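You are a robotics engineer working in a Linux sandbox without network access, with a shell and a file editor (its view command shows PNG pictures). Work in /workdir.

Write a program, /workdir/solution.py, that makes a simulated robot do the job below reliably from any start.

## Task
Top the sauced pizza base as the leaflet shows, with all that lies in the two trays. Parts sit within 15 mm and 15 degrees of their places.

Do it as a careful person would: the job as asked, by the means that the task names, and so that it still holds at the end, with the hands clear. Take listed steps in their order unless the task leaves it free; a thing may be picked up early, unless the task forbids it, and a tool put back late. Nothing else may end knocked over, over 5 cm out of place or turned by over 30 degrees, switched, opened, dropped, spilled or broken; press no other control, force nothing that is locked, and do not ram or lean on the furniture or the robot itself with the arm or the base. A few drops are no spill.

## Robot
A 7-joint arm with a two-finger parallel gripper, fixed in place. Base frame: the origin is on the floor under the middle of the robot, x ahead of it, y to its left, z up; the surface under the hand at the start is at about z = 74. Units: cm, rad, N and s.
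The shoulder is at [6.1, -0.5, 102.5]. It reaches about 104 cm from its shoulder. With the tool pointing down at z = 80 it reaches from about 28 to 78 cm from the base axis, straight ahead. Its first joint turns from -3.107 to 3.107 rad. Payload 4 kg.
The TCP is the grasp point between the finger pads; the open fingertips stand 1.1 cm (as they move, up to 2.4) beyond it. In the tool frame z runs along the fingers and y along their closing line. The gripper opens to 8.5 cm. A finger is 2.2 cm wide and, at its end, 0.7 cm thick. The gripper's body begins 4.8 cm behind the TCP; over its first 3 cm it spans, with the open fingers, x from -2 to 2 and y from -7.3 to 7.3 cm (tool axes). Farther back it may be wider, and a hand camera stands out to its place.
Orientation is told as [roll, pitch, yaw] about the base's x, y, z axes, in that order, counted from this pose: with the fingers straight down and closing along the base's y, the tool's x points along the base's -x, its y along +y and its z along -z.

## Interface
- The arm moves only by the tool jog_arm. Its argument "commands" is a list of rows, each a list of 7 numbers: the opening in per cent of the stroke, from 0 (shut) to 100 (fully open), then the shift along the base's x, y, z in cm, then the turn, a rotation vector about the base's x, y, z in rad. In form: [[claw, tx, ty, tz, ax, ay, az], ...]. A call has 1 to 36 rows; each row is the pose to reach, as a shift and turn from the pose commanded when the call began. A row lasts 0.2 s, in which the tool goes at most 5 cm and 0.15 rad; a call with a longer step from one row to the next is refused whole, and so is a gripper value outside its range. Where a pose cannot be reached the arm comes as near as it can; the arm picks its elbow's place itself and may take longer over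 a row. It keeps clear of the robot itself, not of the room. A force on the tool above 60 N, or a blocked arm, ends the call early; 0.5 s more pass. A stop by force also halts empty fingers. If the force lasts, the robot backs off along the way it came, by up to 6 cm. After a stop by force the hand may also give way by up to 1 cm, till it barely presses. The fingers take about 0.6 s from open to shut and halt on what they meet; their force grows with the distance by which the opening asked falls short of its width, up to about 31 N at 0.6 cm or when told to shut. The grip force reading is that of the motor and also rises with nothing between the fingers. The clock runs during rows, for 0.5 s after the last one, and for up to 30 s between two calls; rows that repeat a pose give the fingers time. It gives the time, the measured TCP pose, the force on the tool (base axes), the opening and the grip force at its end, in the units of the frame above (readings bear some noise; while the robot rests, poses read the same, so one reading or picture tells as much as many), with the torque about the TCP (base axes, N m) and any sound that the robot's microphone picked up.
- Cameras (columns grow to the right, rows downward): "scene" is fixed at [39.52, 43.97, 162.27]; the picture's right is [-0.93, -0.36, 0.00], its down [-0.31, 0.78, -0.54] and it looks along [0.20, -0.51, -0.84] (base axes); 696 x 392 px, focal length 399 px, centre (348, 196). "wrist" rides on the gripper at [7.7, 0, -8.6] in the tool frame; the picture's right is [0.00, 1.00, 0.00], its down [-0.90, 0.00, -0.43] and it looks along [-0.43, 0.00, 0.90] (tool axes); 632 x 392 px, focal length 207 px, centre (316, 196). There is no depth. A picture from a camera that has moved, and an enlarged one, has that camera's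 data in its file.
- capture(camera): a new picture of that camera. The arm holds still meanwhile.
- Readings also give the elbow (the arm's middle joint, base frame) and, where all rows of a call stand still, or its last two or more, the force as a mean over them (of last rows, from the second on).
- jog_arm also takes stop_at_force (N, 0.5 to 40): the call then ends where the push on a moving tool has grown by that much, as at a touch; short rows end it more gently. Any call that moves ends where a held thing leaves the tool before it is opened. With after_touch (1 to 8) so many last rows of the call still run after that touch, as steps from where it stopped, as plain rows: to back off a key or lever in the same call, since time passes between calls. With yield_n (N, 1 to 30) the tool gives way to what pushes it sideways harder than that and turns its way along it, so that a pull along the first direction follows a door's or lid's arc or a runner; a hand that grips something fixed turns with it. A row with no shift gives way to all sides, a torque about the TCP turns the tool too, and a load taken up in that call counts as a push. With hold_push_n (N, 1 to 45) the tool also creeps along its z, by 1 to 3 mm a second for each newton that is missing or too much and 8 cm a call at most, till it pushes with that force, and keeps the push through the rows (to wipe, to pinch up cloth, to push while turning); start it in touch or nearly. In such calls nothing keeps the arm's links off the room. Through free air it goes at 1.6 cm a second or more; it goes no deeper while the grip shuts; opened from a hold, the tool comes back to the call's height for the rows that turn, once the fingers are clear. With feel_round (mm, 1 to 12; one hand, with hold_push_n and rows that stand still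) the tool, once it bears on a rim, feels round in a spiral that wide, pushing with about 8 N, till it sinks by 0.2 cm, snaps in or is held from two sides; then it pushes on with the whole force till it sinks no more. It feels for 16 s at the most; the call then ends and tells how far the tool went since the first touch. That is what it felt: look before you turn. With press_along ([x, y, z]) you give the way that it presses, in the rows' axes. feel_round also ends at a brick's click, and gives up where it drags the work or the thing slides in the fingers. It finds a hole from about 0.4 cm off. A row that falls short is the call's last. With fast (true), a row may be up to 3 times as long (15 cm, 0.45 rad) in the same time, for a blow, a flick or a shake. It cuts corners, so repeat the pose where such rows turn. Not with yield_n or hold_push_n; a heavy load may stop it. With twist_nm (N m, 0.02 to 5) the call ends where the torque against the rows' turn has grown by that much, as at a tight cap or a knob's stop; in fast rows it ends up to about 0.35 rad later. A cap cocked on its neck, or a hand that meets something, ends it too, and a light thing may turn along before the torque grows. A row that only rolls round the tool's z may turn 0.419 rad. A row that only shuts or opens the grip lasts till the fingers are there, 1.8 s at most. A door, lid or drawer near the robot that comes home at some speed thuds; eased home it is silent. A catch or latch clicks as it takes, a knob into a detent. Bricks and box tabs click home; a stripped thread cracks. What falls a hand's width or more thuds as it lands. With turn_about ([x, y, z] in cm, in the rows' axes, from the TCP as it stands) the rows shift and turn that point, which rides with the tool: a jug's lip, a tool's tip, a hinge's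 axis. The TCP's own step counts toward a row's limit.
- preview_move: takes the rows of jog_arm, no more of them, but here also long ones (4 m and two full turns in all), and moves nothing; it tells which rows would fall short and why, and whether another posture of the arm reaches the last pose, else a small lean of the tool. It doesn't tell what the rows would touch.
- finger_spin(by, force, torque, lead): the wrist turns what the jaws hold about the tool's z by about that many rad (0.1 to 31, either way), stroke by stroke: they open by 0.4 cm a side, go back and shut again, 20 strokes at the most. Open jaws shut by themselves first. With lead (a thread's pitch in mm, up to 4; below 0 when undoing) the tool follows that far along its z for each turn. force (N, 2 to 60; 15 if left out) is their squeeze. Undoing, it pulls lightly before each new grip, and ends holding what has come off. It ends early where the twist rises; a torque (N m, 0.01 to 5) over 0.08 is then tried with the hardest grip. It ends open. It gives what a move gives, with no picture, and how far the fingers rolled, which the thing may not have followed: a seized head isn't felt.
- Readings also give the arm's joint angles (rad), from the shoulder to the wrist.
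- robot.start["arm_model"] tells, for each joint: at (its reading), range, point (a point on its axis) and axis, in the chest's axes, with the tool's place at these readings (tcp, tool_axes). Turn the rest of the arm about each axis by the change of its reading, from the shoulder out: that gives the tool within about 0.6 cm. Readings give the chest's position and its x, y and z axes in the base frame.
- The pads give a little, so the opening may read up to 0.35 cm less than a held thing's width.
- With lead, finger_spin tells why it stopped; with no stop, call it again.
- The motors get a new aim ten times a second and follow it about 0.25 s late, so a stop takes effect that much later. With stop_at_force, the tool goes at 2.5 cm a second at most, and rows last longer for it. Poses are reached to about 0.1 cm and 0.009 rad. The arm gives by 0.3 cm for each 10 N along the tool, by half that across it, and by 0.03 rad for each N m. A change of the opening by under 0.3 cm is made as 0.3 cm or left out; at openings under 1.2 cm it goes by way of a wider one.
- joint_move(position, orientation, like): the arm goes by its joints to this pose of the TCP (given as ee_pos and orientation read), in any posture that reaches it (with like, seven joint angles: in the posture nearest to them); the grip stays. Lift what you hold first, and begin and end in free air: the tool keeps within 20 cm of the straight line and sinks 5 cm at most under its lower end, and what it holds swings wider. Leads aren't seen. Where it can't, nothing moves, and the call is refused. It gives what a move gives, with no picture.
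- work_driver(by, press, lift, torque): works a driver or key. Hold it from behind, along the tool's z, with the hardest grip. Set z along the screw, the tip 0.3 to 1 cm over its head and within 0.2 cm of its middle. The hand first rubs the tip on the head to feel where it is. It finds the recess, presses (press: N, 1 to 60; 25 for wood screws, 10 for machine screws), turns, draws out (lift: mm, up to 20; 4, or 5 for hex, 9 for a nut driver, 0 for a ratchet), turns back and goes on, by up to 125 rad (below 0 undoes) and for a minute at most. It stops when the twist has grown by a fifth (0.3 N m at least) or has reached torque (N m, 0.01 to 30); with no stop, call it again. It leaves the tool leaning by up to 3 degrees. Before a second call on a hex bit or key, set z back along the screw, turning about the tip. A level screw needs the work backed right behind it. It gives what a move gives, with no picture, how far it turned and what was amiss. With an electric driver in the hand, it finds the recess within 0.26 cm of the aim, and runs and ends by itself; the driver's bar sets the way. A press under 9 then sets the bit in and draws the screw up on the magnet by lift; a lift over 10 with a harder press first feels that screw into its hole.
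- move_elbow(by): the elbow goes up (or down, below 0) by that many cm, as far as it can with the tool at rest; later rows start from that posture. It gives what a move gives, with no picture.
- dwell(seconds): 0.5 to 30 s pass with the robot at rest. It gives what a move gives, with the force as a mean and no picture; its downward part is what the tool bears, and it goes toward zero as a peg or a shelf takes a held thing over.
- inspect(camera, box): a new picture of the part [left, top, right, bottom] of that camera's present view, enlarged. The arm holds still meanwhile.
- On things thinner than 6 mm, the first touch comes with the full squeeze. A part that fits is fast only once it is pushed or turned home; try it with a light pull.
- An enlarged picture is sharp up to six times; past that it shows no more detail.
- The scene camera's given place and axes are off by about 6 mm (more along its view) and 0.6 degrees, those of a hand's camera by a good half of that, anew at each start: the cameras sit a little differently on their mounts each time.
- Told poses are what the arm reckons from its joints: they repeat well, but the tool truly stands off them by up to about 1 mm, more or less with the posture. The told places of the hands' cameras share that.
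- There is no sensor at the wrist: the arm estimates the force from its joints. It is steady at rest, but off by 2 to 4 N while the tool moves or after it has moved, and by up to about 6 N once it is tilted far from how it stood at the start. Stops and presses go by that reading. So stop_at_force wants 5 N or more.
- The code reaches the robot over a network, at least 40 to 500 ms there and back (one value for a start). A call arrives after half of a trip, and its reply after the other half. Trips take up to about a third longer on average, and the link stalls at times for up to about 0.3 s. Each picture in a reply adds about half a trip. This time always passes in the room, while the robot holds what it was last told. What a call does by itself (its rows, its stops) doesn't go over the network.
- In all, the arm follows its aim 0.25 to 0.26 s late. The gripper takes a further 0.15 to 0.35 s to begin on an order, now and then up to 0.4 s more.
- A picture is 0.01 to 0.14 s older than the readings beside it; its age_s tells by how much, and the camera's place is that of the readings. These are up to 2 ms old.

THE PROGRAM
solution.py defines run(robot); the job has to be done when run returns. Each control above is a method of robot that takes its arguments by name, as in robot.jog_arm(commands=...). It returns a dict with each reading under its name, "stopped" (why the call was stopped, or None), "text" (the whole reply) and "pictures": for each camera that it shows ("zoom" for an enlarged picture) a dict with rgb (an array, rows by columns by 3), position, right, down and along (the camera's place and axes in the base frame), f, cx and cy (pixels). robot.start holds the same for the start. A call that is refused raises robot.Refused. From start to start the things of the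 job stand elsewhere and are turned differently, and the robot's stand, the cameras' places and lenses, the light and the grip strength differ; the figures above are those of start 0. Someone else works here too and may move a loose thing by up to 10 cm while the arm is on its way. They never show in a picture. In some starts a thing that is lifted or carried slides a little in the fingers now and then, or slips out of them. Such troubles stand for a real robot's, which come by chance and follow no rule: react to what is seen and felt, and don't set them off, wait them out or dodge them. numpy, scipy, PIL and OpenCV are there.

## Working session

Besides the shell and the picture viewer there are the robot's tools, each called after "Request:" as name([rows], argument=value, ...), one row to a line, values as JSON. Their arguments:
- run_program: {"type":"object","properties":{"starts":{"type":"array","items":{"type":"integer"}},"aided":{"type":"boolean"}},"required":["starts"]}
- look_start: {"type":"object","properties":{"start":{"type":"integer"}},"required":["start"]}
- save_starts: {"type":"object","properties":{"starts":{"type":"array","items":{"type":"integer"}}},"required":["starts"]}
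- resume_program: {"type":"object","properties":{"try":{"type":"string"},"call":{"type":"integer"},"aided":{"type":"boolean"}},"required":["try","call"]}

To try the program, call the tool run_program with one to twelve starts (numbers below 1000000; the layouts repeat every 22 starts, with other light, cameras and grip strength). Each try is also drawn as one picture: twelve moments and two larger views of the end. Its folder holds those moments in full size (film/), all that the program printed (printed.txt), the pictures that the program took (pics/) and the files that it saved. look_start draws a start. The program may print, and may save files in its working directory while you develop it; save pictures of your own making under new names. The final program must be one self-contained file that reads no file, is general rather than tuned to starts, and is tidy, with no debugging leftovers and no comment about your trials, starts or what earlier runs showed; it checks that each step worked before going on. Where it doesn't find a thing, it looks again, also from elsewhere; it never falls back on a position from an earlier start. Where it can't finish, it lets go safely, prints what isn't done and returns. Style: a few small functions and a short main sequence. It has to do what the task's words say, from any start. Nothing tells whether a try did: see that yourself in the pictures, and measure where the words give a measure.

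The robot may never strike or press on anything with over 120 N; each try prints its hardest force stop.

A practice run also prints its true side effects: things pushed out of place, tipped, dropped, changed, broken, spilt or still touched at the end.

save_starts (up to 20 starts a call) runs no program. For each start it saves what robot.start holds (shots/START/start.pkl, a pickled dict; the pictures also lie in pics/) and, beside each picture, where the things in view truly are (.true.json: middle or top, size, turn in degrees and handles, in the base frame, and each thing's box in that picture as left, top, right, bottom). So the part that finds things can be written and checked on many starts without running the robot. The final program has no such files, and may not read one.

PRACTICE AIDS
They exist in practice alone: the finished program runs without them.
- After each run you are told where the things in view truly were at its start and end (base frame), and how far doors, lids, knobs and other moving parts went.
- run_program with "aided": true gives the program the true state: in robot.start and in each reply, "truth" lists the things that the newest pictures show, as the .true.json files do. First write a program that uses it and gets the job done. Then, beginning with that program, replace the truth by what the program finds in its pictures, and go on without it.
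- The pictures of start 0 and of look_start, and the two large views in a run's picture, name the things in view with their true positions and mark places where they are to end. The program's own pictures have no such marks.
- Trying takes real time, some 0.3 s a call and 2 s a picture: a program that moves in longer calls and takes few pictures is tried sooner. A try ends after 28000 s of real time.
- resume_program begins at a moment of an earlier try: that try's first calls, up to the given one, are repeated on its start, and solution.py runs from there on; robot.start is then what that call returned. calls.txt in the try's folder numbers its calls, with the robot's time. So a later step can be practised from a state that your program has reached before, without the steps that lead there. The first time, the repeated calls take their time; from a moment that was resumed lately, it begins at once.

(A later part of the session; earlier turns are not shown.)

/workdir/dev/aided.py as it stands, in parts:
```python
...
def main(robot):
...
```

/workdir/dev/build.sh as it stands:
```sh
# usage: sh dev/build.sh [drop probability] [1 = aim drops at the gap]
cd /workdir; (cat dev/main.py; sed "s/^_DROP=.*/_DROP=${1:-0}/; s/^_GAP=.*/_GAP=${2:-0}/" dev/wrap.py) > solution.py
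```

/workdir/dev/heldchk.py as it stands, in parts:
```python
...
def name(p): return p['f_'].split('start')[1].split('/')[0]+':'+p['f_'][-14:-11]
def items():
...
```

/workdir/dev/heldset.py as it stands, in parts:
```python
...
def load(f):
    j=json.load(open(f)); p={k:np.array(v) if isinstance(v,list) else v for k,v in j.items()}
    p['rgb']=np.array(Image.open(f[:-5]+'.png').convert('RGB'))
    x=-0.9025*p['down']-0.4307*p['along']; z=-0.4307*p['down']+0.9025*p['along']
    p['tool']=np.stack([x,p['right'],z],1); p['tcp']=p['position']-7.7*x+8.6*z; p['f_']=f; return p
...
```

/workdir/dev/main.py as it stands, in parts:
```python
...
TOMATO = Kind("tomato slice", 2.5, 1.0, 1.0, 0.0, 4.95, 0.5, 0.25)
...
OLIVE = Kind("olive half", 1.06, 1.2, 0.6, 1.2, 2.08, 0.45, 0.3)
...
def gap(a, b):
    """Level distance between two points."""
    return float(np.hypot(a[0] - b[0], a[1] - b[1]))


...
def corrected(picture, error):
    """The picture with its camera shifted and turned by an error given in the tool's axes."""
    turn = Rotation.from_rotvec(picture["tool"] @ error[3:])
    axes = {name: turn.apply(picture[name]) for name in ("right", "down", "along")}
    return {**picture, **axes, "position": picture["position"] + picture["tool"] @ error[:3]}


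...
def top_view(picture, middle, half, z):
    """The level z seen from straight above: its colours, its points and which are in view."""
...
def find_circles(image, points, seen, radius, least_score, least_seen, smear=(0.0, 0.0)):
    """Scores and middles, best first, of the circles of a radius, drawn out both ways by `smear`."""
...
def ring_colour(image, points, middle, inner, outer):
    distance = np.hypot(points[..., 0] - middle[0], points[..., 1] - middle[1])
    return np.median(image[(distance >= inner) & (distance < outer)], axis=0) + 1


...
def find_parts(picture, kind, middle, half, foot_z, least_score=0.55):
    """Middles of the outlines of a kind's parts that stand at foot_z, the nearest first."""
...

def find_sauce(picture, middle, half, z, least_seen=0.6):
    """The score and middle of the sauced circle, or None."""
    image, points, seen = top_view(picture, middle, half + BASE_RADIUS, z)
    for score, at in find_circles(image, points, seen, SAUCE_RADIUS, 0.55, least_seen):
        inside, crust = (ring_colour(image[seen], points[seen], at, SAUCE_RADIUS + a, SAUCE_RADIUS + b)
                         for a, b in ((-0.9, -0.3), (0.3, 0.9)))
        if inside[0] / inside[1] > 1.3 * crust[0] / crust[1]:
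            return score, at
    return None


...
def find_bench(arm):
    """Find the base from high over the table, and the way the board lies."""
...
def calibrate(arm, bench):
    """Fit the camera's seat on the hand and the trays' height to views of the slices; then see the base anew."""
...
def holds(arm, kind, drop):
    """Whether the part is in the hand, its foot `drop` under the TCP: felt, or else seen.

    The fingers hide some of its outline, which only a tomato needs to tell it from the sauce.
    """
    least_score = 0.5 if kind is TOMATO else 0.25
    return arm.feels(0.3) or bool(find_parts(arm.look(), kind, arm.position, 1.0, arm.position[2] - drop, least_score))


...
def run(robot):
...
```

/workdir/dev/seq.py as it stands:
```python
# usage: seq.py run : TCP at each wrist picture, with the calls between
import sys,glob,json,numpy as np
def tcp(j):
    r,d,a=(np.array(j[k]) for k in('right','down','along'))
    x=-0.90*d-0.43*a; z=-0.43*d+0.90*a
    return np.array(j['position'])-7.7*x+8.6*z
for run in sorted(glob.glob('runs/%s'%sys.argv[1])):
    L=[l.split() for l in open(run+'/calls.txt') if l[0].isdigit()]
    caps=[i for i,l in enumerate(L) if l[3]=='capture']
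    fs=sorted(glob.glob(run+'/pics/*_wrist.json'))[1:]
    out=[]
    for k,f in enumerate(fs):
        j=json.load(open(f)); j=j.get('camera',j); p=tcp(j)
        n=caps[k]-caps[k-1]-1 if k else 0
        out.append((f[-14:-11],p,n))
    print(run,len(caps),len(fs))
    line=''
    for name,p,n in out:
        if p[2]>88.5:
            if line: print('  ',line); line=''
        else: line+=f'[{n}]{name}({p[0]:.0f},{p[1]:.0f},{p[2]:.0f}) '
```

View /workdir/dev/g3.png

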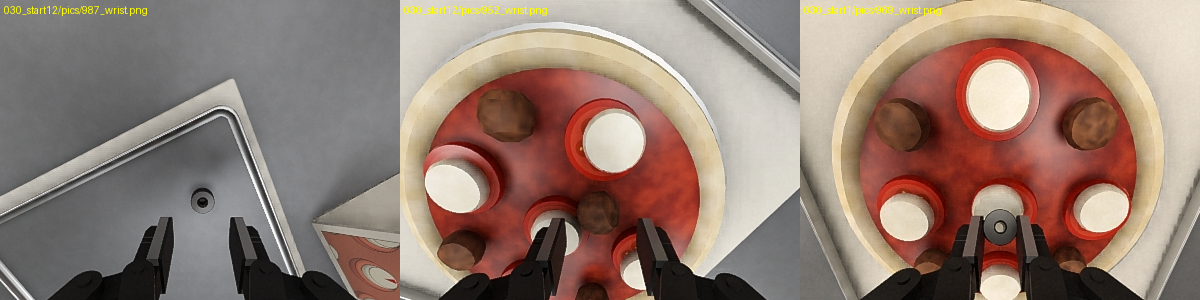

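```bash
cd /workdir; python - <<'E'
p='dev/main.py'; s=open(p).read()
def rep(a,b):
    global s
    assert s.count(a)==1,a
    s=s.replace(a,b)
rep('''def find_sauce(picture''','''def is_black(picture, point):
    """Whether something black shows round a point, as an olive's wall does even in glare."""
    image = top_view(picture, point, 0.6, point[2])[0]
    return np.percentile(image.max(2), 20) < 0.3 * np.median(picture["rgb"])


def find_sauce(picture''')
rep('''    least_score = 0.5 if kind is TOMATO else 0.25
    return arm.feels(0.3) or bool(find_parts(arm.look(), kind, arm.position, 1.0, arm.position[2] - drop, least_score))
''','''    if arm.feels(0.3):
        return True
    picture, foot = arm.look(), arm.position - [0, 0, drop]
    if kind is OLIVE and is_black(picture, foot + [0, 0, kind.outline]):
        return True
    return bool(find_parts(picture, kind, foot, 1.0, foot[2], least_score=0.5 if kind is TOMATO else 0.25))
''')
open(p,'w').write(s)
E
diff dev/main_v7.py dev/main.py; awk 'length>120' dev/main.py | wc -l
python - <<'E'
import sys,collections; sys.path.insert(0,'dev')
import main as M, heldchk as H
C=collections.Counter()
for p,k,drop in H.items():
    class A:
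        position=p['tcp']
        def feels(s,f): return False
        def look(s): return p
    r=M.holds(A(),k,drop); e=H.name(p) in H.EMPTY; C[k.name,'empty' if e else 'held',r]+=1
    if r==e: print('wrong',H.name(p),k.name)
print(sorted(C.items()))
E
cp dev/main.py solution.py; cp dev/main.py dev/main_v8.py
```

```text
267a268,273
> def is_black(picture, point):
>     """Whether something black shows round a point, as an olive's wall does even in glare."""
>     image = top_view(picture, point, 0.6, point[2])[0]
>     return np.percentile(image.max(2), 20) < 0.3 * np.median(picture["rgb"])
> 
> 
550,551c556,561
<     least_score = 0.5 if kind is TOMATO else 0.25
<     return arm.feels(0.3) or bool(find_parts(arm.look(), kind, arm.position, 1.0, arm.position[2] - drop, least_score))
---
>     if arm.feels(0.3):
>         return True
>     picture, foot = arm.look(), arm.position - [0, 0, drop]
>     if kind is OLIVE and is_black(picture, foot + [0, 0, kind.outline]):
>         return True
>     return bool(find_parts(picture, kind, foot, 1.0, foot[2], least_score=0.5 if kind is TOMATO else 0.25))
0
wrong 116:107 mozzarella slice
wrong 119:097 mozzarella slice
wrong 127:095 mozzarella slice
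[(('mozzarella slice', 'empty', False), 4), (('mozzarella slice', 'held', False), 3), (('mozzarella slice', 'held', True), 103), (('olive half', 'held', True), 21), (('sausage ball', 'held', True), 85), (('tomato slice', 'empty', False), 8), (('tomato slice', 'held', True), 106)]
```

Request:
run_program(starts=[442,446,449,452,456,457,458,459,460,461])

```text
start 442: the program ran to its end; ended at 758 s after 504 calls; force stops 0; side effects: none; picture: runs/038_start442/film.png
truly, at the start (base frame, cm): thick tomato slice middle [49.6, 18.2, 76.3], turned -90.0 degrees; thick tomato slice middle [49.6, 26.8, 76.3], turned -67.0 degrees; thick tomato slice middle [58.0, 18.2, 76.3], turned -44.0 degrees; thick tomato slice middle [58.0, 26.8, 76.3], turned -21.0 degrees; thick tomato slice middle [66.4, 18.2, 76.3], turned 2.0 degrees; mozzarella slice middle [50.0, -24.1, 76.4], turned -90.0 degrees; mozzarella slice middle [50.0, -30.5, 76.4], turned -90.0 degrees; mozzarella slice middle [50.0, -36.9, 76.4], turned -90.0 degrees; mozzarella slice middle [58.0, -24.1, 76.4], turned -90.0 degrees; mozzarella slice middle [58.0, -30.5, 76.4], turned -90.0 degrees; sausage ball middle [58.0, -36.9, 77.1], turned -90.0 degrees; sausage ball middle [66.0, -24.1, 77.1], turned -20.0 degrees; sausage ball middle [66.0, -30.5, 77.1], turned 50.0 degrees; sausage ball middle [66.0, -36.9, 77.1], turned 120.0 degrees; olive half middle [66.4, 26.8, 76.4], turned -90.0 degrees; topping tray middle [58.0, -30.5, 76.0], turned -90.0 degrees
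truly, at the end (base frame, cm): thick tomato slice middle [51.0, -4.1, 77.0], turned -133.0 degrees; thick tomato slice middle [58.1, 3.2, 77.0], turned -28.0 degrees; thick tomato slice middle [58.1, -11.2, 77.0], turned -9.0 degrees; thick tomato slice middle [65.3, -4.0, 77.0], turned -68.0 degrees; thick tomato slice middle [58.0, -4.1, 77.0], turned 10.0 degrees; mozzarella slice middle [58.2, -3.9, 78.1], turned 3.0 degrees; mozzarella slice middle [65.4, -3.9, 78.1], turned -56.0 degrees; mozzarella slice middle [58.1, -11.2, 78.1], turned -140.0 degrees; mozzarella slice middle [58.0, 3.1, 78.1], turned -126.0 degrees; mozzarella slice middle [51.0, -4.1, 78.1], turned -61.0 degrees; sausage ball middle [52.6, -9.7, 77.8], turned -99.0 degrees; sausage ball middle [63.8, 1.7, 77.8], turned -33.0 degrees; sausage ball middle [52.5, 1.7, 77.8], turned 117.0 degrees; sausage ball middle [63.9, -9.5, 77.8], turned -150.0 degrees; olive half middle [58.1, -4.0, 79.3], turned -156.0 degrees; sauced pizza base middle [58.0, -4.0, 76.5], turned -90.0 degrees
The pizza is topped.

start 446: the program ran to its end; ended at 666 s after 371 calls; force stops 0; side effects: none; picture: runs/038_start446/film.png
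truly, at the start (base frame, cm): thick tomato slice middle [49.6, 18.2, 76.3], turned -90.0 degrees; thick tomato slice middle [49.6, 26.8, 76.3], turned -67.0 degrees; thick tomato slice middle [58.0, 18.2, 76.3], turned -44.0 degrees; thick tomato slice middle [58.0, 26.8, 76.3], turned -21.0 degrees; thick tomato slice middle [66.4, 18.2, 76.3], turned 2.0 degrees; mozzarella slice middle [50.0, -24.1, 76.4], turned -90.0 degrees; mozzarella slice middle [50.0, -30.5, 76.4], turned -90.0 degrees; mozzarella slice middle [50.0, -36.9, 76.4], turned -90.0 degrees; mozzarella slice middle [58.0, -24.1, 76.4], turned -90.0 degrees; mozzarella slice middle [58.0, -30.5, 76.4], turned -90.0 degrees; sausage ball middle [58.0, -36.9, 77.1], turned -90.0 degrees; sausage ball middle [66.0, -24.1, 77.1], turned -20.0 degrees; sausage ball middle [66.0, -30.5, 77.1], turned 50.0 degrees; sausage ball middle [66.0, -36.9, 77.1], turned 120.0 degrees; olive half middle [66.4, 26.8, 76.4], turned -90.0 degrees; topping tray middle [58.0, 22.5, 76.0], turned -90.0 degrees
truly, at the end (base frame, cm): thick tomato slice middle [50.9, -3.9, 77.0], turned -128.0 degrees; thick tomato slice middle [58.0, 3.3, 77.0], turned -29.0 degrees; thick tomato slice middle [58.0, -11.0, 77.0], turned 7.0 degrees; thick tomato slice middle [65.3, -3.9, 77.0], turned -63.0 degrees; thick tomato slice middle [58.1, -3.8, 77.0], turned 10.0 degrees; mozzarella slice middle [78.0, 6.2, 75.3], turned -104.0 degrees; mozzarella slice middle [77.4, 0.4, 75.2], turned -125.0 degrees; mozzarella slice middle [78.4, 3.7, 76.5], turned -151.0 degrees; mozzarella slice middle [75.2, 8.2, 74.6], turned -109.0 degrees; mozzarella slice middle [77.4, 3.5, 74.6], turned -152.0 degrees; sausage ball middle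 [58.0, -36.9, 77.1], turned -90.0 degrees; sausage ball middle [66.0, -24.1, 77.1], turned -20.0 degrees; sausage ball middle [66.0, -30.5, 77.1], turned 50.0 degrees; sausage ball middle [66.0, -36.9, 77.1], turned 120.0 degrees; olive half middle [66.4, 26.8, 76.4], turned -90.0 degrees; topping tray middle [58.0, -30.5, 76.0], turned -90.0 degrees
Not done: 5 x mozzarella slice not in place.
Not done: 4 x sausage ball not in place.
Not done: 1 x olive half not in place.

start 449: the program ran to its end; ended at 741 s after 481 calls; force stops 0; side effects: none; picture: runs/038_start449/film.png
truly, at the start (base frame, cm): thick tomato slice middle [49.6, 33.2, 76.3], turned -90.0 degrees; thick tomato slice middle [49.6, 41.8, 76.3], turned -67.0 degrees; thick tomato slice middle [58.0, 33.2, 76.3], turned -44.0 degrees; thick tomato slice middle [58.0, 41.8, 76.3], turned -21.0 degrees; thick tomato slice middle [66.4, 33.2, 76.3], turned 2.0 degrees; mozzarella slice middle [50.0, -9.1, 76.4], turned -90.0 degrees; mozzarella slice middle [50.0, -15.5, 76.4], turned -90.0 degrees; mozzarella slice middle [50.0, -21.9, 76.4], turned -90.0 degrees; mozzarella slice middle [58.0, -9.1, 76.4], turned -90.0 degrees; mozzarella slice middle [58.0, -15.5, 76.4], turned -90.0 degrees; sausage ball middle [58.0, -21.9, 77.1], turned -90.0 degrees; sausage ball middle [66.0, -9.1, 77.1], turned -20.0 degrees; sausage ball middle [66.0, -15.5, 77.1], turned 50.0 degrees; sausage ball middle [66.0, -21.9, 77.1], turned 120.0 degrees; olive half middle [66.4, 41.8, 76.4], turned -90.0 degrees; sauced pizza base middle [58.0, 11.0, 76.5], turned -90.0 degrees
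truly, at the end (base frame, cm): thick tomato slice middle [50.9, 11.1, 77.0], turned -132.0 degrees; thick tomato slice middle [58.1, 18.3, 77.0], turned -31.0 degrees; thick tomato slice middle [58.1, 3.9, 77.0], turned -37.0 degrees; thick tomato slice middle [65.3, 11.1, 77.0], turned -110.0 degrees; thick tomato slice middle [58.1, 11.1, 77.0], turned -17.0 degrees; mozzarella slice middle [58.0, 11.1, 78.1], turned -109.0 degrees; mozzarella slice middle [65.3, 11.1, 78.1], turned -71.0 degrees; mozzarella slice middle [58.1, 3.8, 78.1], turned -139.0 degrees; mozzarella slice middle [58.1, 18.2, 78.1], turned -61.0 degrees; mozzarella slice middle [51.1, 11.0, 78.1], turned -74.0 degrees; sausage ball middle [52.6, 5.4, 77.8], turned -112.0 degrees; sausage ball middle [63.8, 16.7, 77.8], turned -100.0 degrees; sausage ball middle [52.5, 16.8, 77.8], turned 85.0 degrees; sausage ball middle [63.9, 5.3, 77.8], turned -176.0 degrees; olive half middle [58.2, 11.1, 79.3], turned -150.0 degrees; sauced pizza base middle [58.0, 11.0, 76.5], turned -90.0 degrees
The pizza is topped.

start 452: the program ran to its end; ended at 947 s after 557 calls; force stops 0; side effects: none; picture: runs/038_start452/film.png
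truly, at the start (base frame, cm): thick tomato slice middle [49.6, 33.2, 76.3], turned -90.0 degrees; thick tomato slice middle [49.6, 41.8, 76.3], turned -67.0 degrees; thick tomato slice middle [58.0, 33.2, 76.3], turned -44.0 degrees; thick tomato slice middle [58.0, 41.8, 76.3], turned -21.0 degrees; thick tomato slice middle [66.4, 33.2, 76.3], turned 2.0 degrees; mozzarella slice middle [50.0, -9.1, 76.4], turned -90.0 degrees; mozzarella slice middle [50.0, -15.5, 76.4], turned -90.0 degrees; mozzarella slice middle [50.0, -21.9, 76.4], turned -90.0 degrees; mozzarella slice middle [58.0, -9.1, 76.4], turned -90.0 degrees; mozzarella slice middle [58.0, -15.5, 76.4], turned -90.0 degrees; sausage ball middle [58.0, -21.9, 77.1], turned -90.0 degrees; sausage ball middle [66.0, -9.1, 77.1], turned -20.0 degrees; sausage ball middle [66.0, -15.5, 77.1], turned 50.0 degrees; sausage ball middle [66.0, -21.9, 77.1], turned 120.0 degrees; olive half middle [66.4, 41.8, 76.4], turned -90.0 degrees; sauced pizza base middle [58.0, 11.0, 76.5], turned -90.0 degrees
truly, at the end (base frame, cm): thick tomato slice middle [50.9, 11.6, 77.0], turned -134.0 degrees; thick tomato slice middle [58.1, 18.2, 77.0], turned -31.0 degrees; thick tomato slice middle [58.1, 3.8, 77.0], turned -12.0 degrees; thick tomato slice middle [65.3, 11.1, 77.0], turned -65.0 degrees; thick tomato slice middle [58.0, 11.1, 77.0], turned -18.0 degrees; mozzarella slice middle [58.0, 11.1, 78.1], turned -109.0 degrees; mozzarella slice middle [65.4, 11.1, 78.1], turned -71.0 degrees; mozzarella slice middle [58.1, 3.8, 78.1], turned -139.0 degrees; mozzarella slice middle [58.1, 18.3, 78.1], turned -66.0 degrees; mozzarella slice middle [51.0, 11.2, 78.1], turned -75.0 degrees; sausage ball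 middle [52.5, 5.5, 77.8], turned -101.0 degrees; sausage ball middle [63.7, 16.8, 77.8], turned -100.0 degrees; sausage ball middle [52.4, 16.7, 77.8], turned 24.0 degrees; sausage ball middle [63.8, 5.6, 77.8], turned -152.0 degrees; olive half middle [58.1, 11.1, 79.3], turned -157.0 degrees; sauced pizza base middle [58.0, 11.0, 76.5], turned -90.0 degrees
The pizza is topped.

start 456: the program ran to its end; ended at 769 s after 499 calls; force stops 0; side effects: none; picture: runs/038_start456/film.png
truly, at the start (base frame, cm): thick tomato slice middle [49.6, 23.2, 76.3], turned -90.0 degrees; thick tomato slice middle [49.6, 31.8, 76.3], turned -67.0 degrees; thick tomato slice middle [58.0, 23.2, 76.3], turned -44.0 degrees; thick tomato slice middle [58.0, 31.8, 76.3], turned -21.0 degrees; thick tomato slice middle [66.4, 23.2, 76.3], turned 2.0 degrees; mozzarella slice middle [50.0, -19.1, 76.4], turned -90.0 degrees; mozzarella slice middle [50.0, -25.5, 76.4], turned -90.0 degrees; mozzarella slice middle [50.0, -31.9, 76.4], turned -90.0 degrees; mozzarella slice middle [58.0, -19.1, 76.4], turned -90.0 degrees; mozzarella slice middle [58.0, -25.5, 76.4], turned -90.0 degrees; sausage ball middle [58.0, -31.9, 77.1], turned -90.0 degrees; sausage ball middle [66.0, -19.1, 77.1], turned -20.0 degrees; sausage ball middle [66.0, -25.5, 77.1], turned 50.0 degrees; sausage ball middle [66.0, -31.9, 77.1], turned 120.0 degrees; olive half middle [66.4, 31.8, 76.4], turned -90.0 degrees; topping tray middle [58.0, -25.5, 76.0], turned -90.0 degrees
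truly, at the end (base frame, cm): thick tomato slice middle [51.0, 1.1, 77.0], turned -133.0 degrees; thick tomato slice middle [58.1, 8.3, 77.0], turned -28.0 degrees; thick tomato slice middle [58.2, -6.1, 77.0], turned -13.0 degrees; thick tomato slice middle [65.3, 1.1, 77.0], turned -117.0 degrees; thick tomato slice middle [58.2, 1.1, 77.0], turned -9.0 degrees; mozzarella slice middle [58.2, 1.2, 78.1], turned 8.0 degrees; mozzarella slice middle [65.3, 1.1, 78.1], turned -60.0 degrees; mozzarella slice middle [58.2, -6.2, 78.1], turned -144.0 degrees; mozzarella slice middle [58.1, 8.1, 78.1], turned -125.0 degrees; mozzarella slice middle [51.1, 1.0, 78.1], turned -63.0 degrees; sausage ball middle [52.6, -4.7, 77.8], turned -103.0 degrees; sausage ball middle [63.8, 6.9, 77.8], turned -123.0 degrees; sausage ball middle [52.6, 6.7, 77.8], turned 72.0 degrees; sausage ball middle [63.9, -4.4, 77.8], turned -167.0 degrees; olive half middle [58.2, 1.1, 79.3], turned -167.0 degrees; sauced pizza base middle [58.0, 1.0, 76.5], turned -90.0 degrees
The pizza is topped.

start 457: the program ran to its end; ended at 795 s after 516 calls; force stops 0; side effects: none; picture: runs/038_start457/film.png
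truly, at the start (base frame, cm): thick tomato slice middle [49.6, 28.2, 76.3], turned -90.0 degrees; thick tomato slice middle [49.6, 36.8, 76.3], turned -67.0 degrees; thick tomato slice middle [58.0, 28.2, 76.3], turned -44.0 degrees; thick tomato slice middle [58.0, 36.8, 76.3], turned -21.0 degrees; thick tomato slice middle [66.4, 28.2, 76.3], turned 2.0 degrees; mozzarella slice middle [50.0, -14.1, 76.4], turned -90.0 degrees; mozzarella slice middle [50.0, -20.5, 76.4], turned -90.0 degrees; mozzarella slice middle [50.0, -26.9, 76.4], turned -90.0 degrees; mozzarella slice middle [58.0, -14.1, 76.4], turned -90.0 degrees; mozzarella slice middle [58.0, -20.5, 76.4], turned -90.0 degrees; sausage ball middle [58.0, -26.9, 77.1], turned -90.0 degrees; sausage ball middle [66.0, -14.1, 77.1], turned -20.0 degrees; sausage ball middle [66.0, -20.5, 77.1], turned 50.0 degrees; sausage ball middle [66.0, -26.9, 77.1], turned 120.0 degrees; olive half middle [66.4, 36.8, 76.4], turned -90.0 degrees; sauced pizza base middle [58.0, 6.0, 76.5], turned -90.0 degrees
truly, at the end (base frame, cm): thick tomato slice middle [51.0, 6.1, 77.0], turned -128.0 degrees; thick tomato slice middle [58.0, 13.4, 77.0], turned -23.0 degrees; thick tomato slice middle [58.0, -1.0, 77.0], turned -8.0 degrees; thick tomato slice middle [65.3, 6.0, 77.0], turned -57.0 degrees; thick tomato slice middle [58.1, 6.2, 77.0], turned 7.0 degrees; mozzarella slice middle [58.2, 6.2, 78.1], turned 3.0 degrees; mozzarella slice middle [65.3, 6.1, 78.1], turned -64.0 degrees; mozzarella slice middle [58.0, -1.3, 78.1], turned -143.0 degrees; mozzarella slice middle [57.9, 13.2, 78.1], turned -124.0 degrees; mozzarella slice middle [51.0, 6.1, 78.1], turned -58.0 degrees; sausage ball middle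 [63.8, 0.6, 77.8], turned -11.0 degrees; sausage ball middle [63.8, 11.7, 77.8], turned -87.0 degrees; sausage ball middle [52.4, 11.8, 77.8], turned 50.0 degrees; sausage ball middle [52.5, 0.3, 77.8], turned 118.0 degrees; olive half middle [58.3, 6.2, 79.3], turned -157.0 degrees; sauced pizza base middle [58.0, 6.0, 76.5], turned -90.0 degrees
The pizza is topped.

start 458: the program ran to its end; ended at 825 s after 508 calls; force stops 0; side effects: none; picture: runs/038_start458/film.png
truly, at the start (base frame, cm): thick tomato slice middle [54.6, 23.2, 76.3], turned -90.0 degrees; thick tomato slice middle [54.6, 31.8, 76.3], turned -67.0 degrees; thick tomato slice middle [63.0, 23.2, 76.3], turned -44.0 degrees; thick tomato slice middle [63.0, 31.8, 76.3], turned -21.0 degrees; thick tomato slice middle [71.4, 23.2, 76.3], turned 2.0 degrees; mozzarella slice middle [55.0, -19.1, 76.4], turned -90.0 degrees; mozzarella slice middle [55.0, -25.5, 76.4], turned -90.0 degrees; mozzarella slice middle [55.0, -31.9, 76.4], turned -90.0 degrees; mozzarella slice middle [63.0, -19.1, 76.4], turned -90.0 degrees; mozzarella slice middle [63.0, -25.5, 76.4], turned -90.0 degrees; sausage ball middle [63.0, -31.9, 77.1], turned -90.0 degrees; sausage ball middle [71.0, -19.1, 77.1], turned -20.0 degrees; sausage ball middle [71.0, -25.5, 77.1], turned 50.0 degrees; sausage ball middle [71.0, -31.9, 77.1], turned 120.0 degrees; olive half middle [71.4, 31.8, 76.4], turned -90.0 degrees; topping tray middle [63.0, -25.5, 76.0], turned -90.0 degrees
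truly, at the end (base frame, cm): thick tomato slice middle [55.9, 1.2, 77.0], turned -131.0 degrees; thick tomato slice middle [63.2, 8.4, 77.0], turned -20.0 degrees; thick tomato slice middle [63.1, -5.9, 77.0], turned 24.0 degrees; thick tomato slice middle [70.3, 1.2, 77.0], turned -50.0 degrees; thick tomato slice middle [63.2, 1.2, 77.0], turned 12.0 degrees; mozzarella slice middle [63.2, 1.3, 78.1], turned 11.0 degrees; mozzarella slice middle [70.4, 1.2, 78.1], turned -63.0 degrees; mozzarella slice middle [63.1, -6.2, 78.1], turned -142.0 degrees; mozzarella slice middle [63.1, 8.3, 78.1], turned -117.0 degrees; mozzarella slice middle [56.0, 1.2, 78.1], turned -66.0 degrees; sausage ball middle [68.9, -4.4, 77.8], turned -10.0 degrees; sausage ball middle [68.8, 6.8, 77.8], turned 8.0 degrees; sausage ball middle [57.5, 6.9, 77.8], turned 116.0 degrees; sausage ball middle [57.6, -4.5, 77.8], turned 101.0 degrees; olive half middle [63.2, 1.2, 79.3], turned -153.0 degrees; sauced pizza base middle [63.0, 1.0, 76.5], turned -90.0 degrees
The pizza is topped.

start 459: the program ran to its end; ended at 964 s after 488 calls; force stops 0; side effects: none; picture: runs/038_start459/film.png
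truly, at the start (base frame, cm): thick tomato slice middle [54.6, 23.2, 76.3], turned -90.0 degrees; thick tomato slice middle [54.6, 31.8, 76.3], turned -67.0 degrees; thick tomato slice middle [63.0, 23.2, 76.3], turned -44.0 degrees; thick tomato slice middle [63.0, 31.8, 76.3], turned -21.0 degrees; thick tomato slice middle [71.4, 23.2, 76.3], turned 2.0 degrees; mozzarella slice middle [55.0, -19.1, 76.4], turned -90.0 degrees; mozzarella slice middle [55.0, -25.5, 76.4], turned -90.0 degrees; mozzarella slice middle [55.0, -31.9, 76.4], turned -90.0 degrees; mozzarella slice middle [63.0, -19.1, 76.4], turned -90.0 degrees; mozzarella slice middle [63.0, -25.5, 76.4], turned -90.0 degrees; sausage ball middle [63.0, -31.9, 77.1], turned -90.0 degrees; sausage ball middle [71.0, -19.1, 77.1], turned -20.0 degrees; sausage ball middle [71.0, -25.5, 77.1], turned 50.0 degrees; sausage ball middle [71.0, -31.9, 77.1], turned 120.0 degrees; olive half middle [71.4, 31.8, 76.4], turned -90.0 degrees; sauced pizza base middle [63.0, 1.0, 76.5], turned -90.0 degrees
truly, at the end (base frame, cm): thick tomato slice middle [56.0, 1.2, 77.0], turned -136.0 degrees; thick tomato slice middle [63.2, 8.3, 77.0], turned -40.0 degrees; thick tomato slice middle [63.1, -6.0, 77.0], turned -6.0 degrees; thick tomato slice middle [70.3, 1.1, 77.0], turned -84.0 degrees; thick tomato slice middle [63.2, 1.2, 77.0], turned 8.0 degrees; mozzarella slice middle [63.2, 1.2, 78.1], turned 12.0 degrees; mozzarella slice middle [70.4, 1.2, 78.1], turned -62.0 degrees; mozzarella slice middle [63.2, -6.2, 78.1], turned -141.0 degrees; mozzarella slice middle [63.3, 8.3, 78.1], turned -91.0 degrees; mozzarella slice middle [56.0, 1.1, 78.1], turned -64.0 degrees; sausage ball middle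 [69.0, -4.3, 77.8], turned 20.0 degrees; sausage ball middle [68.8, 6.8, 77.8], turned -118.0 degrees; sausage ball middle [57.5, 6.9, 77.8], turned 53.0 degrees; sausage ball middle [57.5, -4.5, 77.8], turned 96.0 degrees; olive half middle [63.3, 1.3, 79.3], turned -147.0 degrees; sauced pizza base middle [63.0, 1.0, 76.5], turned -90.0 degrees
The pizza is topped.

start 460: the program ran to its end; ended at 787 s after 485 calls; force stops 0; side effects: none; picture: runs/038_start460/film.png
truly, at the start (base frame, cm): thick tomato slice middle [49.6, 33.2, 76.3], turned -90.0 degrees; thick tomato slice middle [49.6, 41.8, 76.3], turned -67.0 degrees; thick tomato slice middle [58.0, 33.2, 76.3], turned -44.0 degrees; thick tomato slice middle [58.0, 41.8, 76.3], turned -21.0 degrees; thick tomato slice middle [66.4, 33.2, 76.3], turned 2.0 degrees; mozzarella slice middle [50.0, -9.1, 76.4], turned -90.0 degrees; mozzarella slice middle [50.0, -15.5, 76.4], turned -90.0 degrees; mozzarella slice middle [50.0, -21.9, 76.4], turned -90.0 degrees; mozzarella slice middle [58.0, -9.1, 76.4], turned -90.0 degrees; mozzarella slice middle [58.0, -15.5, 76.4], turned -90.0 degrees; sausage ball middle [58.0, -21.9, 77.1], turned -90.0 degrees; sausage ball middle [66.0, -9.1, 77.1], turned -20.0 degrees; sausage ball middle [66.0, -15.5, 77.1], turned 50.0 degrees; sausage ball middle [66.0, -21.9, 77.1], turned 120.0 degrees; olive half middle [66.4, 41.8, 76.4], turned -90.0 degrees; topping tray middle [58.0, -15.5, 76.0], turned -90.0 degrees
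truly, at the end (base frame, cm): thick tomato slice middle [50.9, 11.0, 77.0], turned -133.0 degrees; thick tomato slice middle [58.2, 18.2, 77.0], turned -56.0 degrees; thick tomato slice middle [58.3, 3.8, 77.0], turned 3.0 degrees; thick tomato slice middle [65.5, 11.1, 77.0], turned -100.0 degrees; thick tomato slice middle [58.2, 11.0, 77.0], turned 14.0 degrees; mozzarella slice middle [58.2, 11.0, 78.1], turned -103.0 degrees; mozzarella slice middle [65.3, 11.0, 78.1], turned -71.0 degrees; mozzarella slice middle [58.3, 3.9, 78.1], turned -177.0 degrees; mozzarella slice middle [58.2, 18.1, 78.1], turned -50.0 degrees; mozzarella slice middle [51.0, 10.9, 78.1], turned -108.0 degrees; sausage ball middle [52.7, 5.5, 77.8], turned -168.0 degrees; sausage ball middle [63.8, 16.7, 77.8], turned -122.0 degrees; sausage ball middle [52.6, 16.6, 77.8], turned 69.0 degrees; sausage ball middle [63.9, 5.3, 77.8], turned 160.0 degrees; olive half middle [58.3, 11.1, 79.3], turned -135.0 degrees; sauced pizza base middle [58.0, 11.0, 76.5], turned -90.0 degrees
The pizza is topped.

start 461: the program ran to its end; ended at 761 s after 473 calls; force stops 0; side effects: none; picture: runs/038_start461/film.png
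truly, at the start (base frame, cm): thick tomato slice middle [49.6, 28.2, 76.3], turned -90.0 degrees; thick tomato slice middle [49.6, 36.8, 76.3], turned -67.0 degrees; thick tomato slice middle [58.0, 28.2, 76.3], turned -44.0 degrees; thick tomato slice middle [58.0, 36.8, 76.3], turned -21.0 degrees; thick tomato slice middle [66.4, 28.2, 76.3], turned 2.0 degrees; mozzarella slice middle [50.0, -14.1, 76.4], turned -90.0 degrees; mozzarella slice middle [50.0, -20.5, 76.4], turned -90.0 degrees; mozzarella slice middle [50.0, -26.9, 76.4], turned -90.0 degrees; mozzarella slice middle [58.0, -14.1, 76.4], turned -90.0 degrees; mozzarella slice middle [58.0, -20.5, 76.4], turned -90.0 degrees; sausage ball middle [58.0, -26.9, 77.1], turned -90.0 degrees; sausage ball middle [66.0, -14.1, 77.1], turned -20.0 degrees; sausage ball middle [66.0, -20.5, 77.1], turned 50.0 degrees; sausage ball middle [66.0, -26.9, 77.1], turned 120.0 degrees; olive half middle [66.4, 36.8, 76.4], turned -90.0 degrees; sauced pizza base middle [58.0, 6.0, 76.5], turned -90.0 degrees
truly, at the end (base frame, cm): thick tomato slice middle [51.0, 6.1, 77.0], turned -128.0 degrees; thick tomato slice middle [58.1, 13.3, 77.0], turned -27.0 degrees; thick tomato slice middle [58.1, -1.1, 77.0], turned -8.0 degrees; thick tomato slice middle [65.3, 6.1, 77.0], turned -97.0 degrees; thick tomato slice middle [58.1, 6.1, 77.0], turned 7.0 degrees; mozzarella slice middle [58.2, 6.2, 78.1], turned 6.0 degrees; mozzarella slice middle [65.4, 6.0, 78.1], turned -65.0 degrees; mozzarella slice middle [58.1, -1.3, 78.1], turned -139.0 degrees; mozzarella slice middle [58.1, 13.1, 78.1], turned -126.0 degrees; mozzarella slice middle [51.0, 6.1, 78.1], turned -64.0 degrees; sausage ball middle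 [52.6, 0.4, 77.8], turned -108.0 degrees; sausage ball middle [63.9, 11.7, 77.8], turned -94.0 degrees; sausage ball middle [52.5, 11.9, 77.8], turned 83.0 degrees; sausage ball middle [63.9, 0.6, 77.8], turned -153.0 degrees; olive half middle [58.0, 6.1, 79.3], turned -166.0 degrees; sauced pizza base middle [58.0, 6.0, 76.5], turned -90.0 degrees
The pizza is topped.
```

```bash
cd /workdir; python dev/seq.py '038_start446' | cut -c1-240
```

```text
runs/038_start446 68 68
   [1]023(52,16,84) [1]026(58,18,84) [1]028(58,18,79) 
   [1]040(52,16,84) [1]043(58,18,84) [1]045(58,18,79) [11]061(58,-11,82) 
   [1]070(60,16,84) [1]073(66,18,84) [1]075(66,18,79) [15]094(58,-4,82) 
   [1]102(43,16,84) [1]105(49,18,84) [1]107(49,18,79) [11]121(51,-4,82) 
   [1]129(52,24,84) [1]131(58,27,84) [1]134(58,27,79) [13]149(65,-4,82) 
   [1]157(44,23,84) [1]160(49,27,84) [1]162(49,27,79) [11]175(58,3,82) 
   [1]183(52,-21,84) [1]185(58,-24,84) [1]188(58,-24,80) [15]205(58,3,82) [3]210(79,7,82) 
   [1]216(52,-27,84) [1]218(58,-30,84) [1]221(58,-30,80) 
   [1]265(44,-21,84) [1]267(50,-24,84) [1]269(50,-24,80) 
   [1]306(45,-27,84) [1]308(50,-30,84) [1]311(50,-30,80) 
   [1]345(45,-33,84) [1]348(50,-37,84) [1]350(50,-37,80) 
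```

View /workdir/runs/038_start446/film.png

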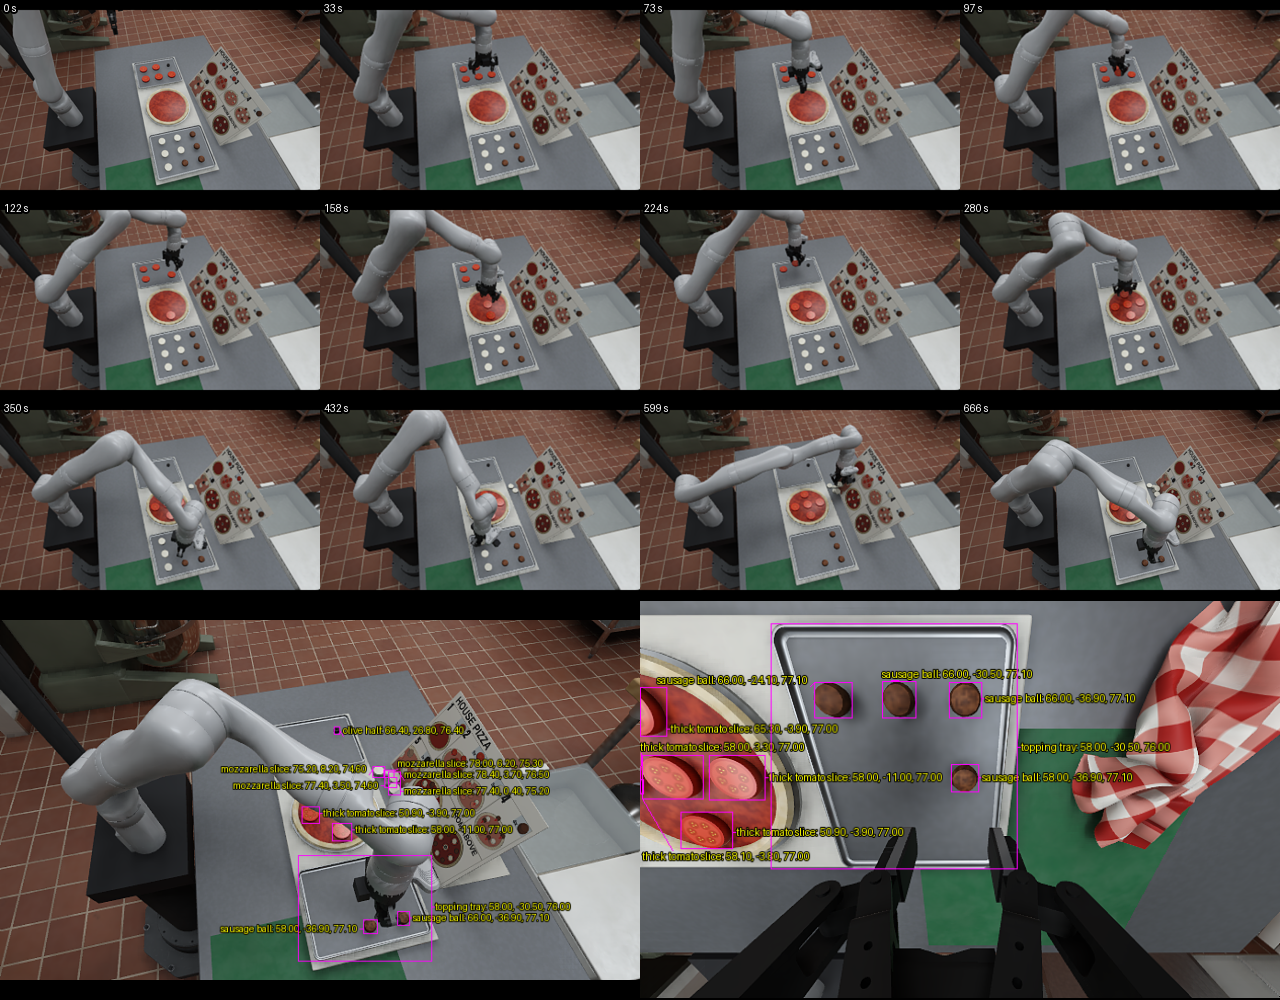

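```bash
cd /workdir; cat > dev/r446.py <<'E'
import sys,glob,numpy as np,cv2
from PIL import Image
sys.path.insert(0,'dev'); import main as M, heldset as HS
p=HS.load('runs/038_start446/pics/205_wrist.json'); base=np.array([58.05,-3.9])
print('find_sauce',M.find_sauce(p,base,12,76.54,0.25))
image,points,seen=M.top_view(p,base,12+M.BASE_RADIUS,76.54)
for sc,at in M.find_circles(image,points,seen,M.SAUCE_RADIUS,0.4,0.25): print(round(sc,2),at.round(1))
tv=np.uint8(np.clip(image*seen[...,None],0,255))[::-1,::-1]
o=Image.new('RGB',(632+483,483)); o.paste(Image.fromarray(p['rgb']),(0,0)); o.paste(Image.fromarray(tv),(632,0)); o.save('dev/g4.png')
E
python dev/r446.py; grep -n "def find_sauce" -A11 dev/main.py; grep -n "watch_base" dev/main.py
```

```text
find_sauce (np.float32(0.5504746), array([58.42960012, -4.02797778, 76.54000069]))
0.55 [58.4 -4.  76.5]
0.5 [82.1  0.1 76.5]
0.43 [82.1 -3.5 76.5]
274:def find_sauce(picture, middle, half, z, least_seen=0.6):
275-    """The score and middle of the sauced circle, or None."""
276-    image, points, seen = top_view(picture, middle, half + BASE_RADIUS, z)
277-    for score, at in find_circles(image, points, seen, SAUCE_RADIUS, 0.55, least_seen):
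278-        inside, crust = (ring_colour(image[seen], points[seen], at, SAUCE_RADIUS + a, SAUCE_RADIUS + b)
279-                         for a, b in ((-0.9, -0.3), (0.3, 0.9)))
280-        if inside[0] / inside[1] > 1.3 * crust[0] / crust[1]:
281-            return score, at
282-    return None
283-
284-
285-def sight(picture, kind, at, half, least_score):
428:    watch_base(bench, arm.look())
452:def watch_base(bench, picture, least_seen=0.6):
463:        watch_base(bench, picture)
601:        watch_base(bench, arm.look(), least_seen=0.25)
```

View /workdir/dev/g4.png

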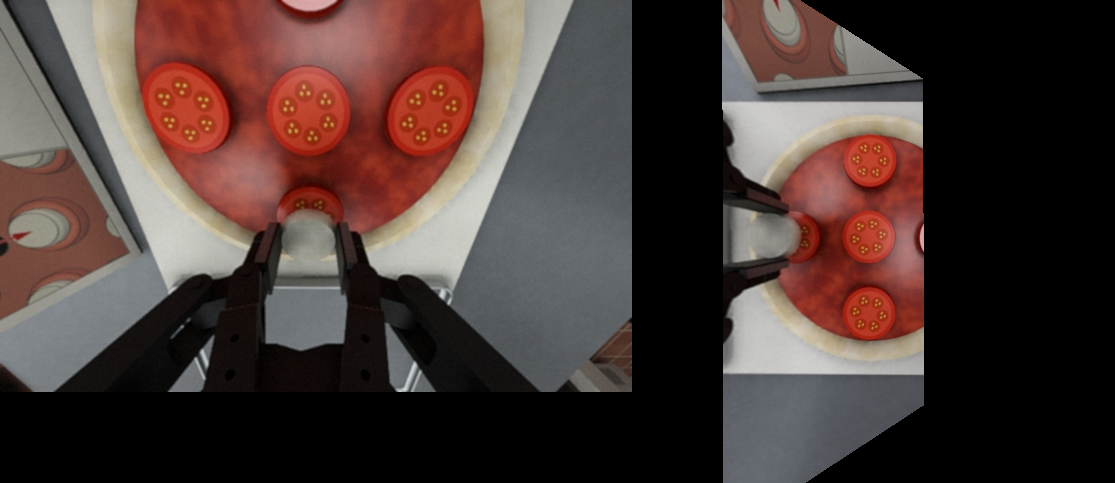

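```bash
cd /workdir
cat > dev/saucechk.py <<'E'
import sys,glob,json,pickle,numpy as np
sys.path.insert(0,'dev'); import main as M, heldset as HS
from multiprocessing import Pool
def calibrated(run):
    ALL=[HS.load(f) for f in sorted(glob.glob(run+'/pics/*_wrist.json'))[1:]]
    class A:
        position=np.array([0,0,120.]); camera_error=np.zeros(6); k=0
        def move_z(s,z):pass
        def raise_elbow(s,p):pass
        def look(s): return M.corrected(ALL[s.k],s.camera_error)
    a=A()
    def ld(arm,*x): arm.k+=1; return arm.look()
    M.look_down=ld
    b=M.find_bench(a); M.calibrate(a,b); a.camera_error[2]-=75.84-b.tray_z; b.tray_z=75.84
    return b,[M.corrected(p,a.camera_error) for p in ALL[6:]]
def one(run):
    b,P=calibrated(run); out=[]
    for p in P:
        t=p['tcp']; g=M.gap(t,b.base)
        full=t[2]>94 and g<6; part=81.3<t[2]<83.6 and g<9
        if not(full or part): continue
        image,points,seen=M.top_view(p,b.base,12+M.BASE_RADIUS,b.sauce_z); C=[]
        for sc,at in M.find_circles(image,points,seen,M.SAUCE_RADIUS,0.25,0.6 if full else 0.25):
            with np.errstate(all='ignore'):
                i,c=(M.ring_colour(image[seen],points[seen],at,M.SAUCE_RADIUS+x,M.SAUCE_RADIUS+y) for x,y in((-0.9,-0.3),(0.3,0.9)))
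            C.append((float(sc),M.gap(at,b.base),float(i[0]/i[1]/(c[0]/c[1])),at[:2]))
        out.append((run[5:]+':'+p['f_'][-14:-11],full,C))
    return out
if __name__=='__main__':
    import warnings; warnings.simplefilter('ignore')
    with Pool(4) as p: R=sum(p.map(one,sorted(glob.glob('runs/03[678]_start*'))),[])
    pickle.dump(R,open('dev/sauce.pkl','wb'))
    for full in (True,False):
        L=[r for r in R if r[1]==full]; print('full' if full else 'partial',len(L))
        T=[(max([c for c in C if c[1]<2],default=(0,0,0),key=lambda c:c[0]),n) for n,_,C in L]
        print(' true score pct',np.percentile([t[0][0] for t in T],[0,1,5,25,50,100]).round(2),'colour min',min(t[0][2] for t in T if t[0][0]>0.5))
        print(' true error max',sorted([(round(t[0][1],2),round(t[0][0],2),t[1]) for t in T if t[0][0]>0.55])[-4:])
        for lab,lo,hi in (('false within 12',2,12),('false beyond 12',12,99)):
            F=sorted([(round(c[0],2),round(c[1],1),round(c[2],2),n) for n,_,C in L for c in C if lo<c[1]<hi and c[2]>1.3],reverse=True); print(' ',lab,F[:5])
    print([(round(c[0],2),c[3].round(1),round(c[2],2)) for n,_,C in R if n=='038_start446:205' for c in C[:3]])
E
python dev/saucechk.py
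```

```text
full 553
 true score pct [0.7  0.8  0.82 0.84 0.85 0.89] colour min 1.9072283506393433
 true error max [(0.12, 0.87, '036_start122:246'), (0.13, 0.85, '037_start235:188'), (0.13, 0.87, '036_start122:197'), (0.17, 0.89, '036_start122:522')]
  false within 12 [(0.33, 6.9, 1.46, '037_start227:464'), (0.33, 6.9, 1.43, '038_start449:287'), (0.33, 6.9, 1.41, '038_start449:318'), (0.33, 6.9, 1.36, '037_start227:339'), (0.33, 6.9, 1.34, '037_start230:489')]
  false beyond 12 [(0.33, 22.8, 1.3, '038_start456:083'), (0.32, 22.8, 1.33, '036_start119:075'), (0.32, 22.7, 1.33, '036_start119:037'), (0.31, 22.8, 1.33, '038_start460:021'), (0.31, 22.8, 1.32, '038_start452:068')]
partial 446
 true score pct [0.55 0.58 0.59 0.64 0.75 0.94] colour min 1.7430778741836548
 true error max [(0.38, 0.81, '036_start128:392'), (0.4, 0.8, '038_start458:104'), (0.42, 0.62, '036_start128:113'), (0.46, 0.6, '038_start458:221')]
  false within 12 [(0.51, 3.4, 1.4, '036_start124:175'), (0.5, 4.1, 1.48, '038_start446:149'), (0.5, 3.8, 1.38, '036_start127:182'), (0.49, 4.9, 1.99, '037_start227:160'), (0.49, 4.1, 1.33, '037_start231:161')]
  false beyond 12 [(0.6, 24.4, 1.41, '038_start446:205'), (0.54, 29.7, 1.42, '038_start449:215'), (0.54, 29.7, 1.42, '038_start449:176'), (0.54, 29.6, 1.5, '036_start119:247'), (0.54, 24.4, 1.37, '036_start116:252')]
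[(0.6, array([82.2,  0.3]), 1.41), (0.59, array([58. , -4.1]), 2.37), (0.53, array([82.1, -3.4]), 0.85)]
```

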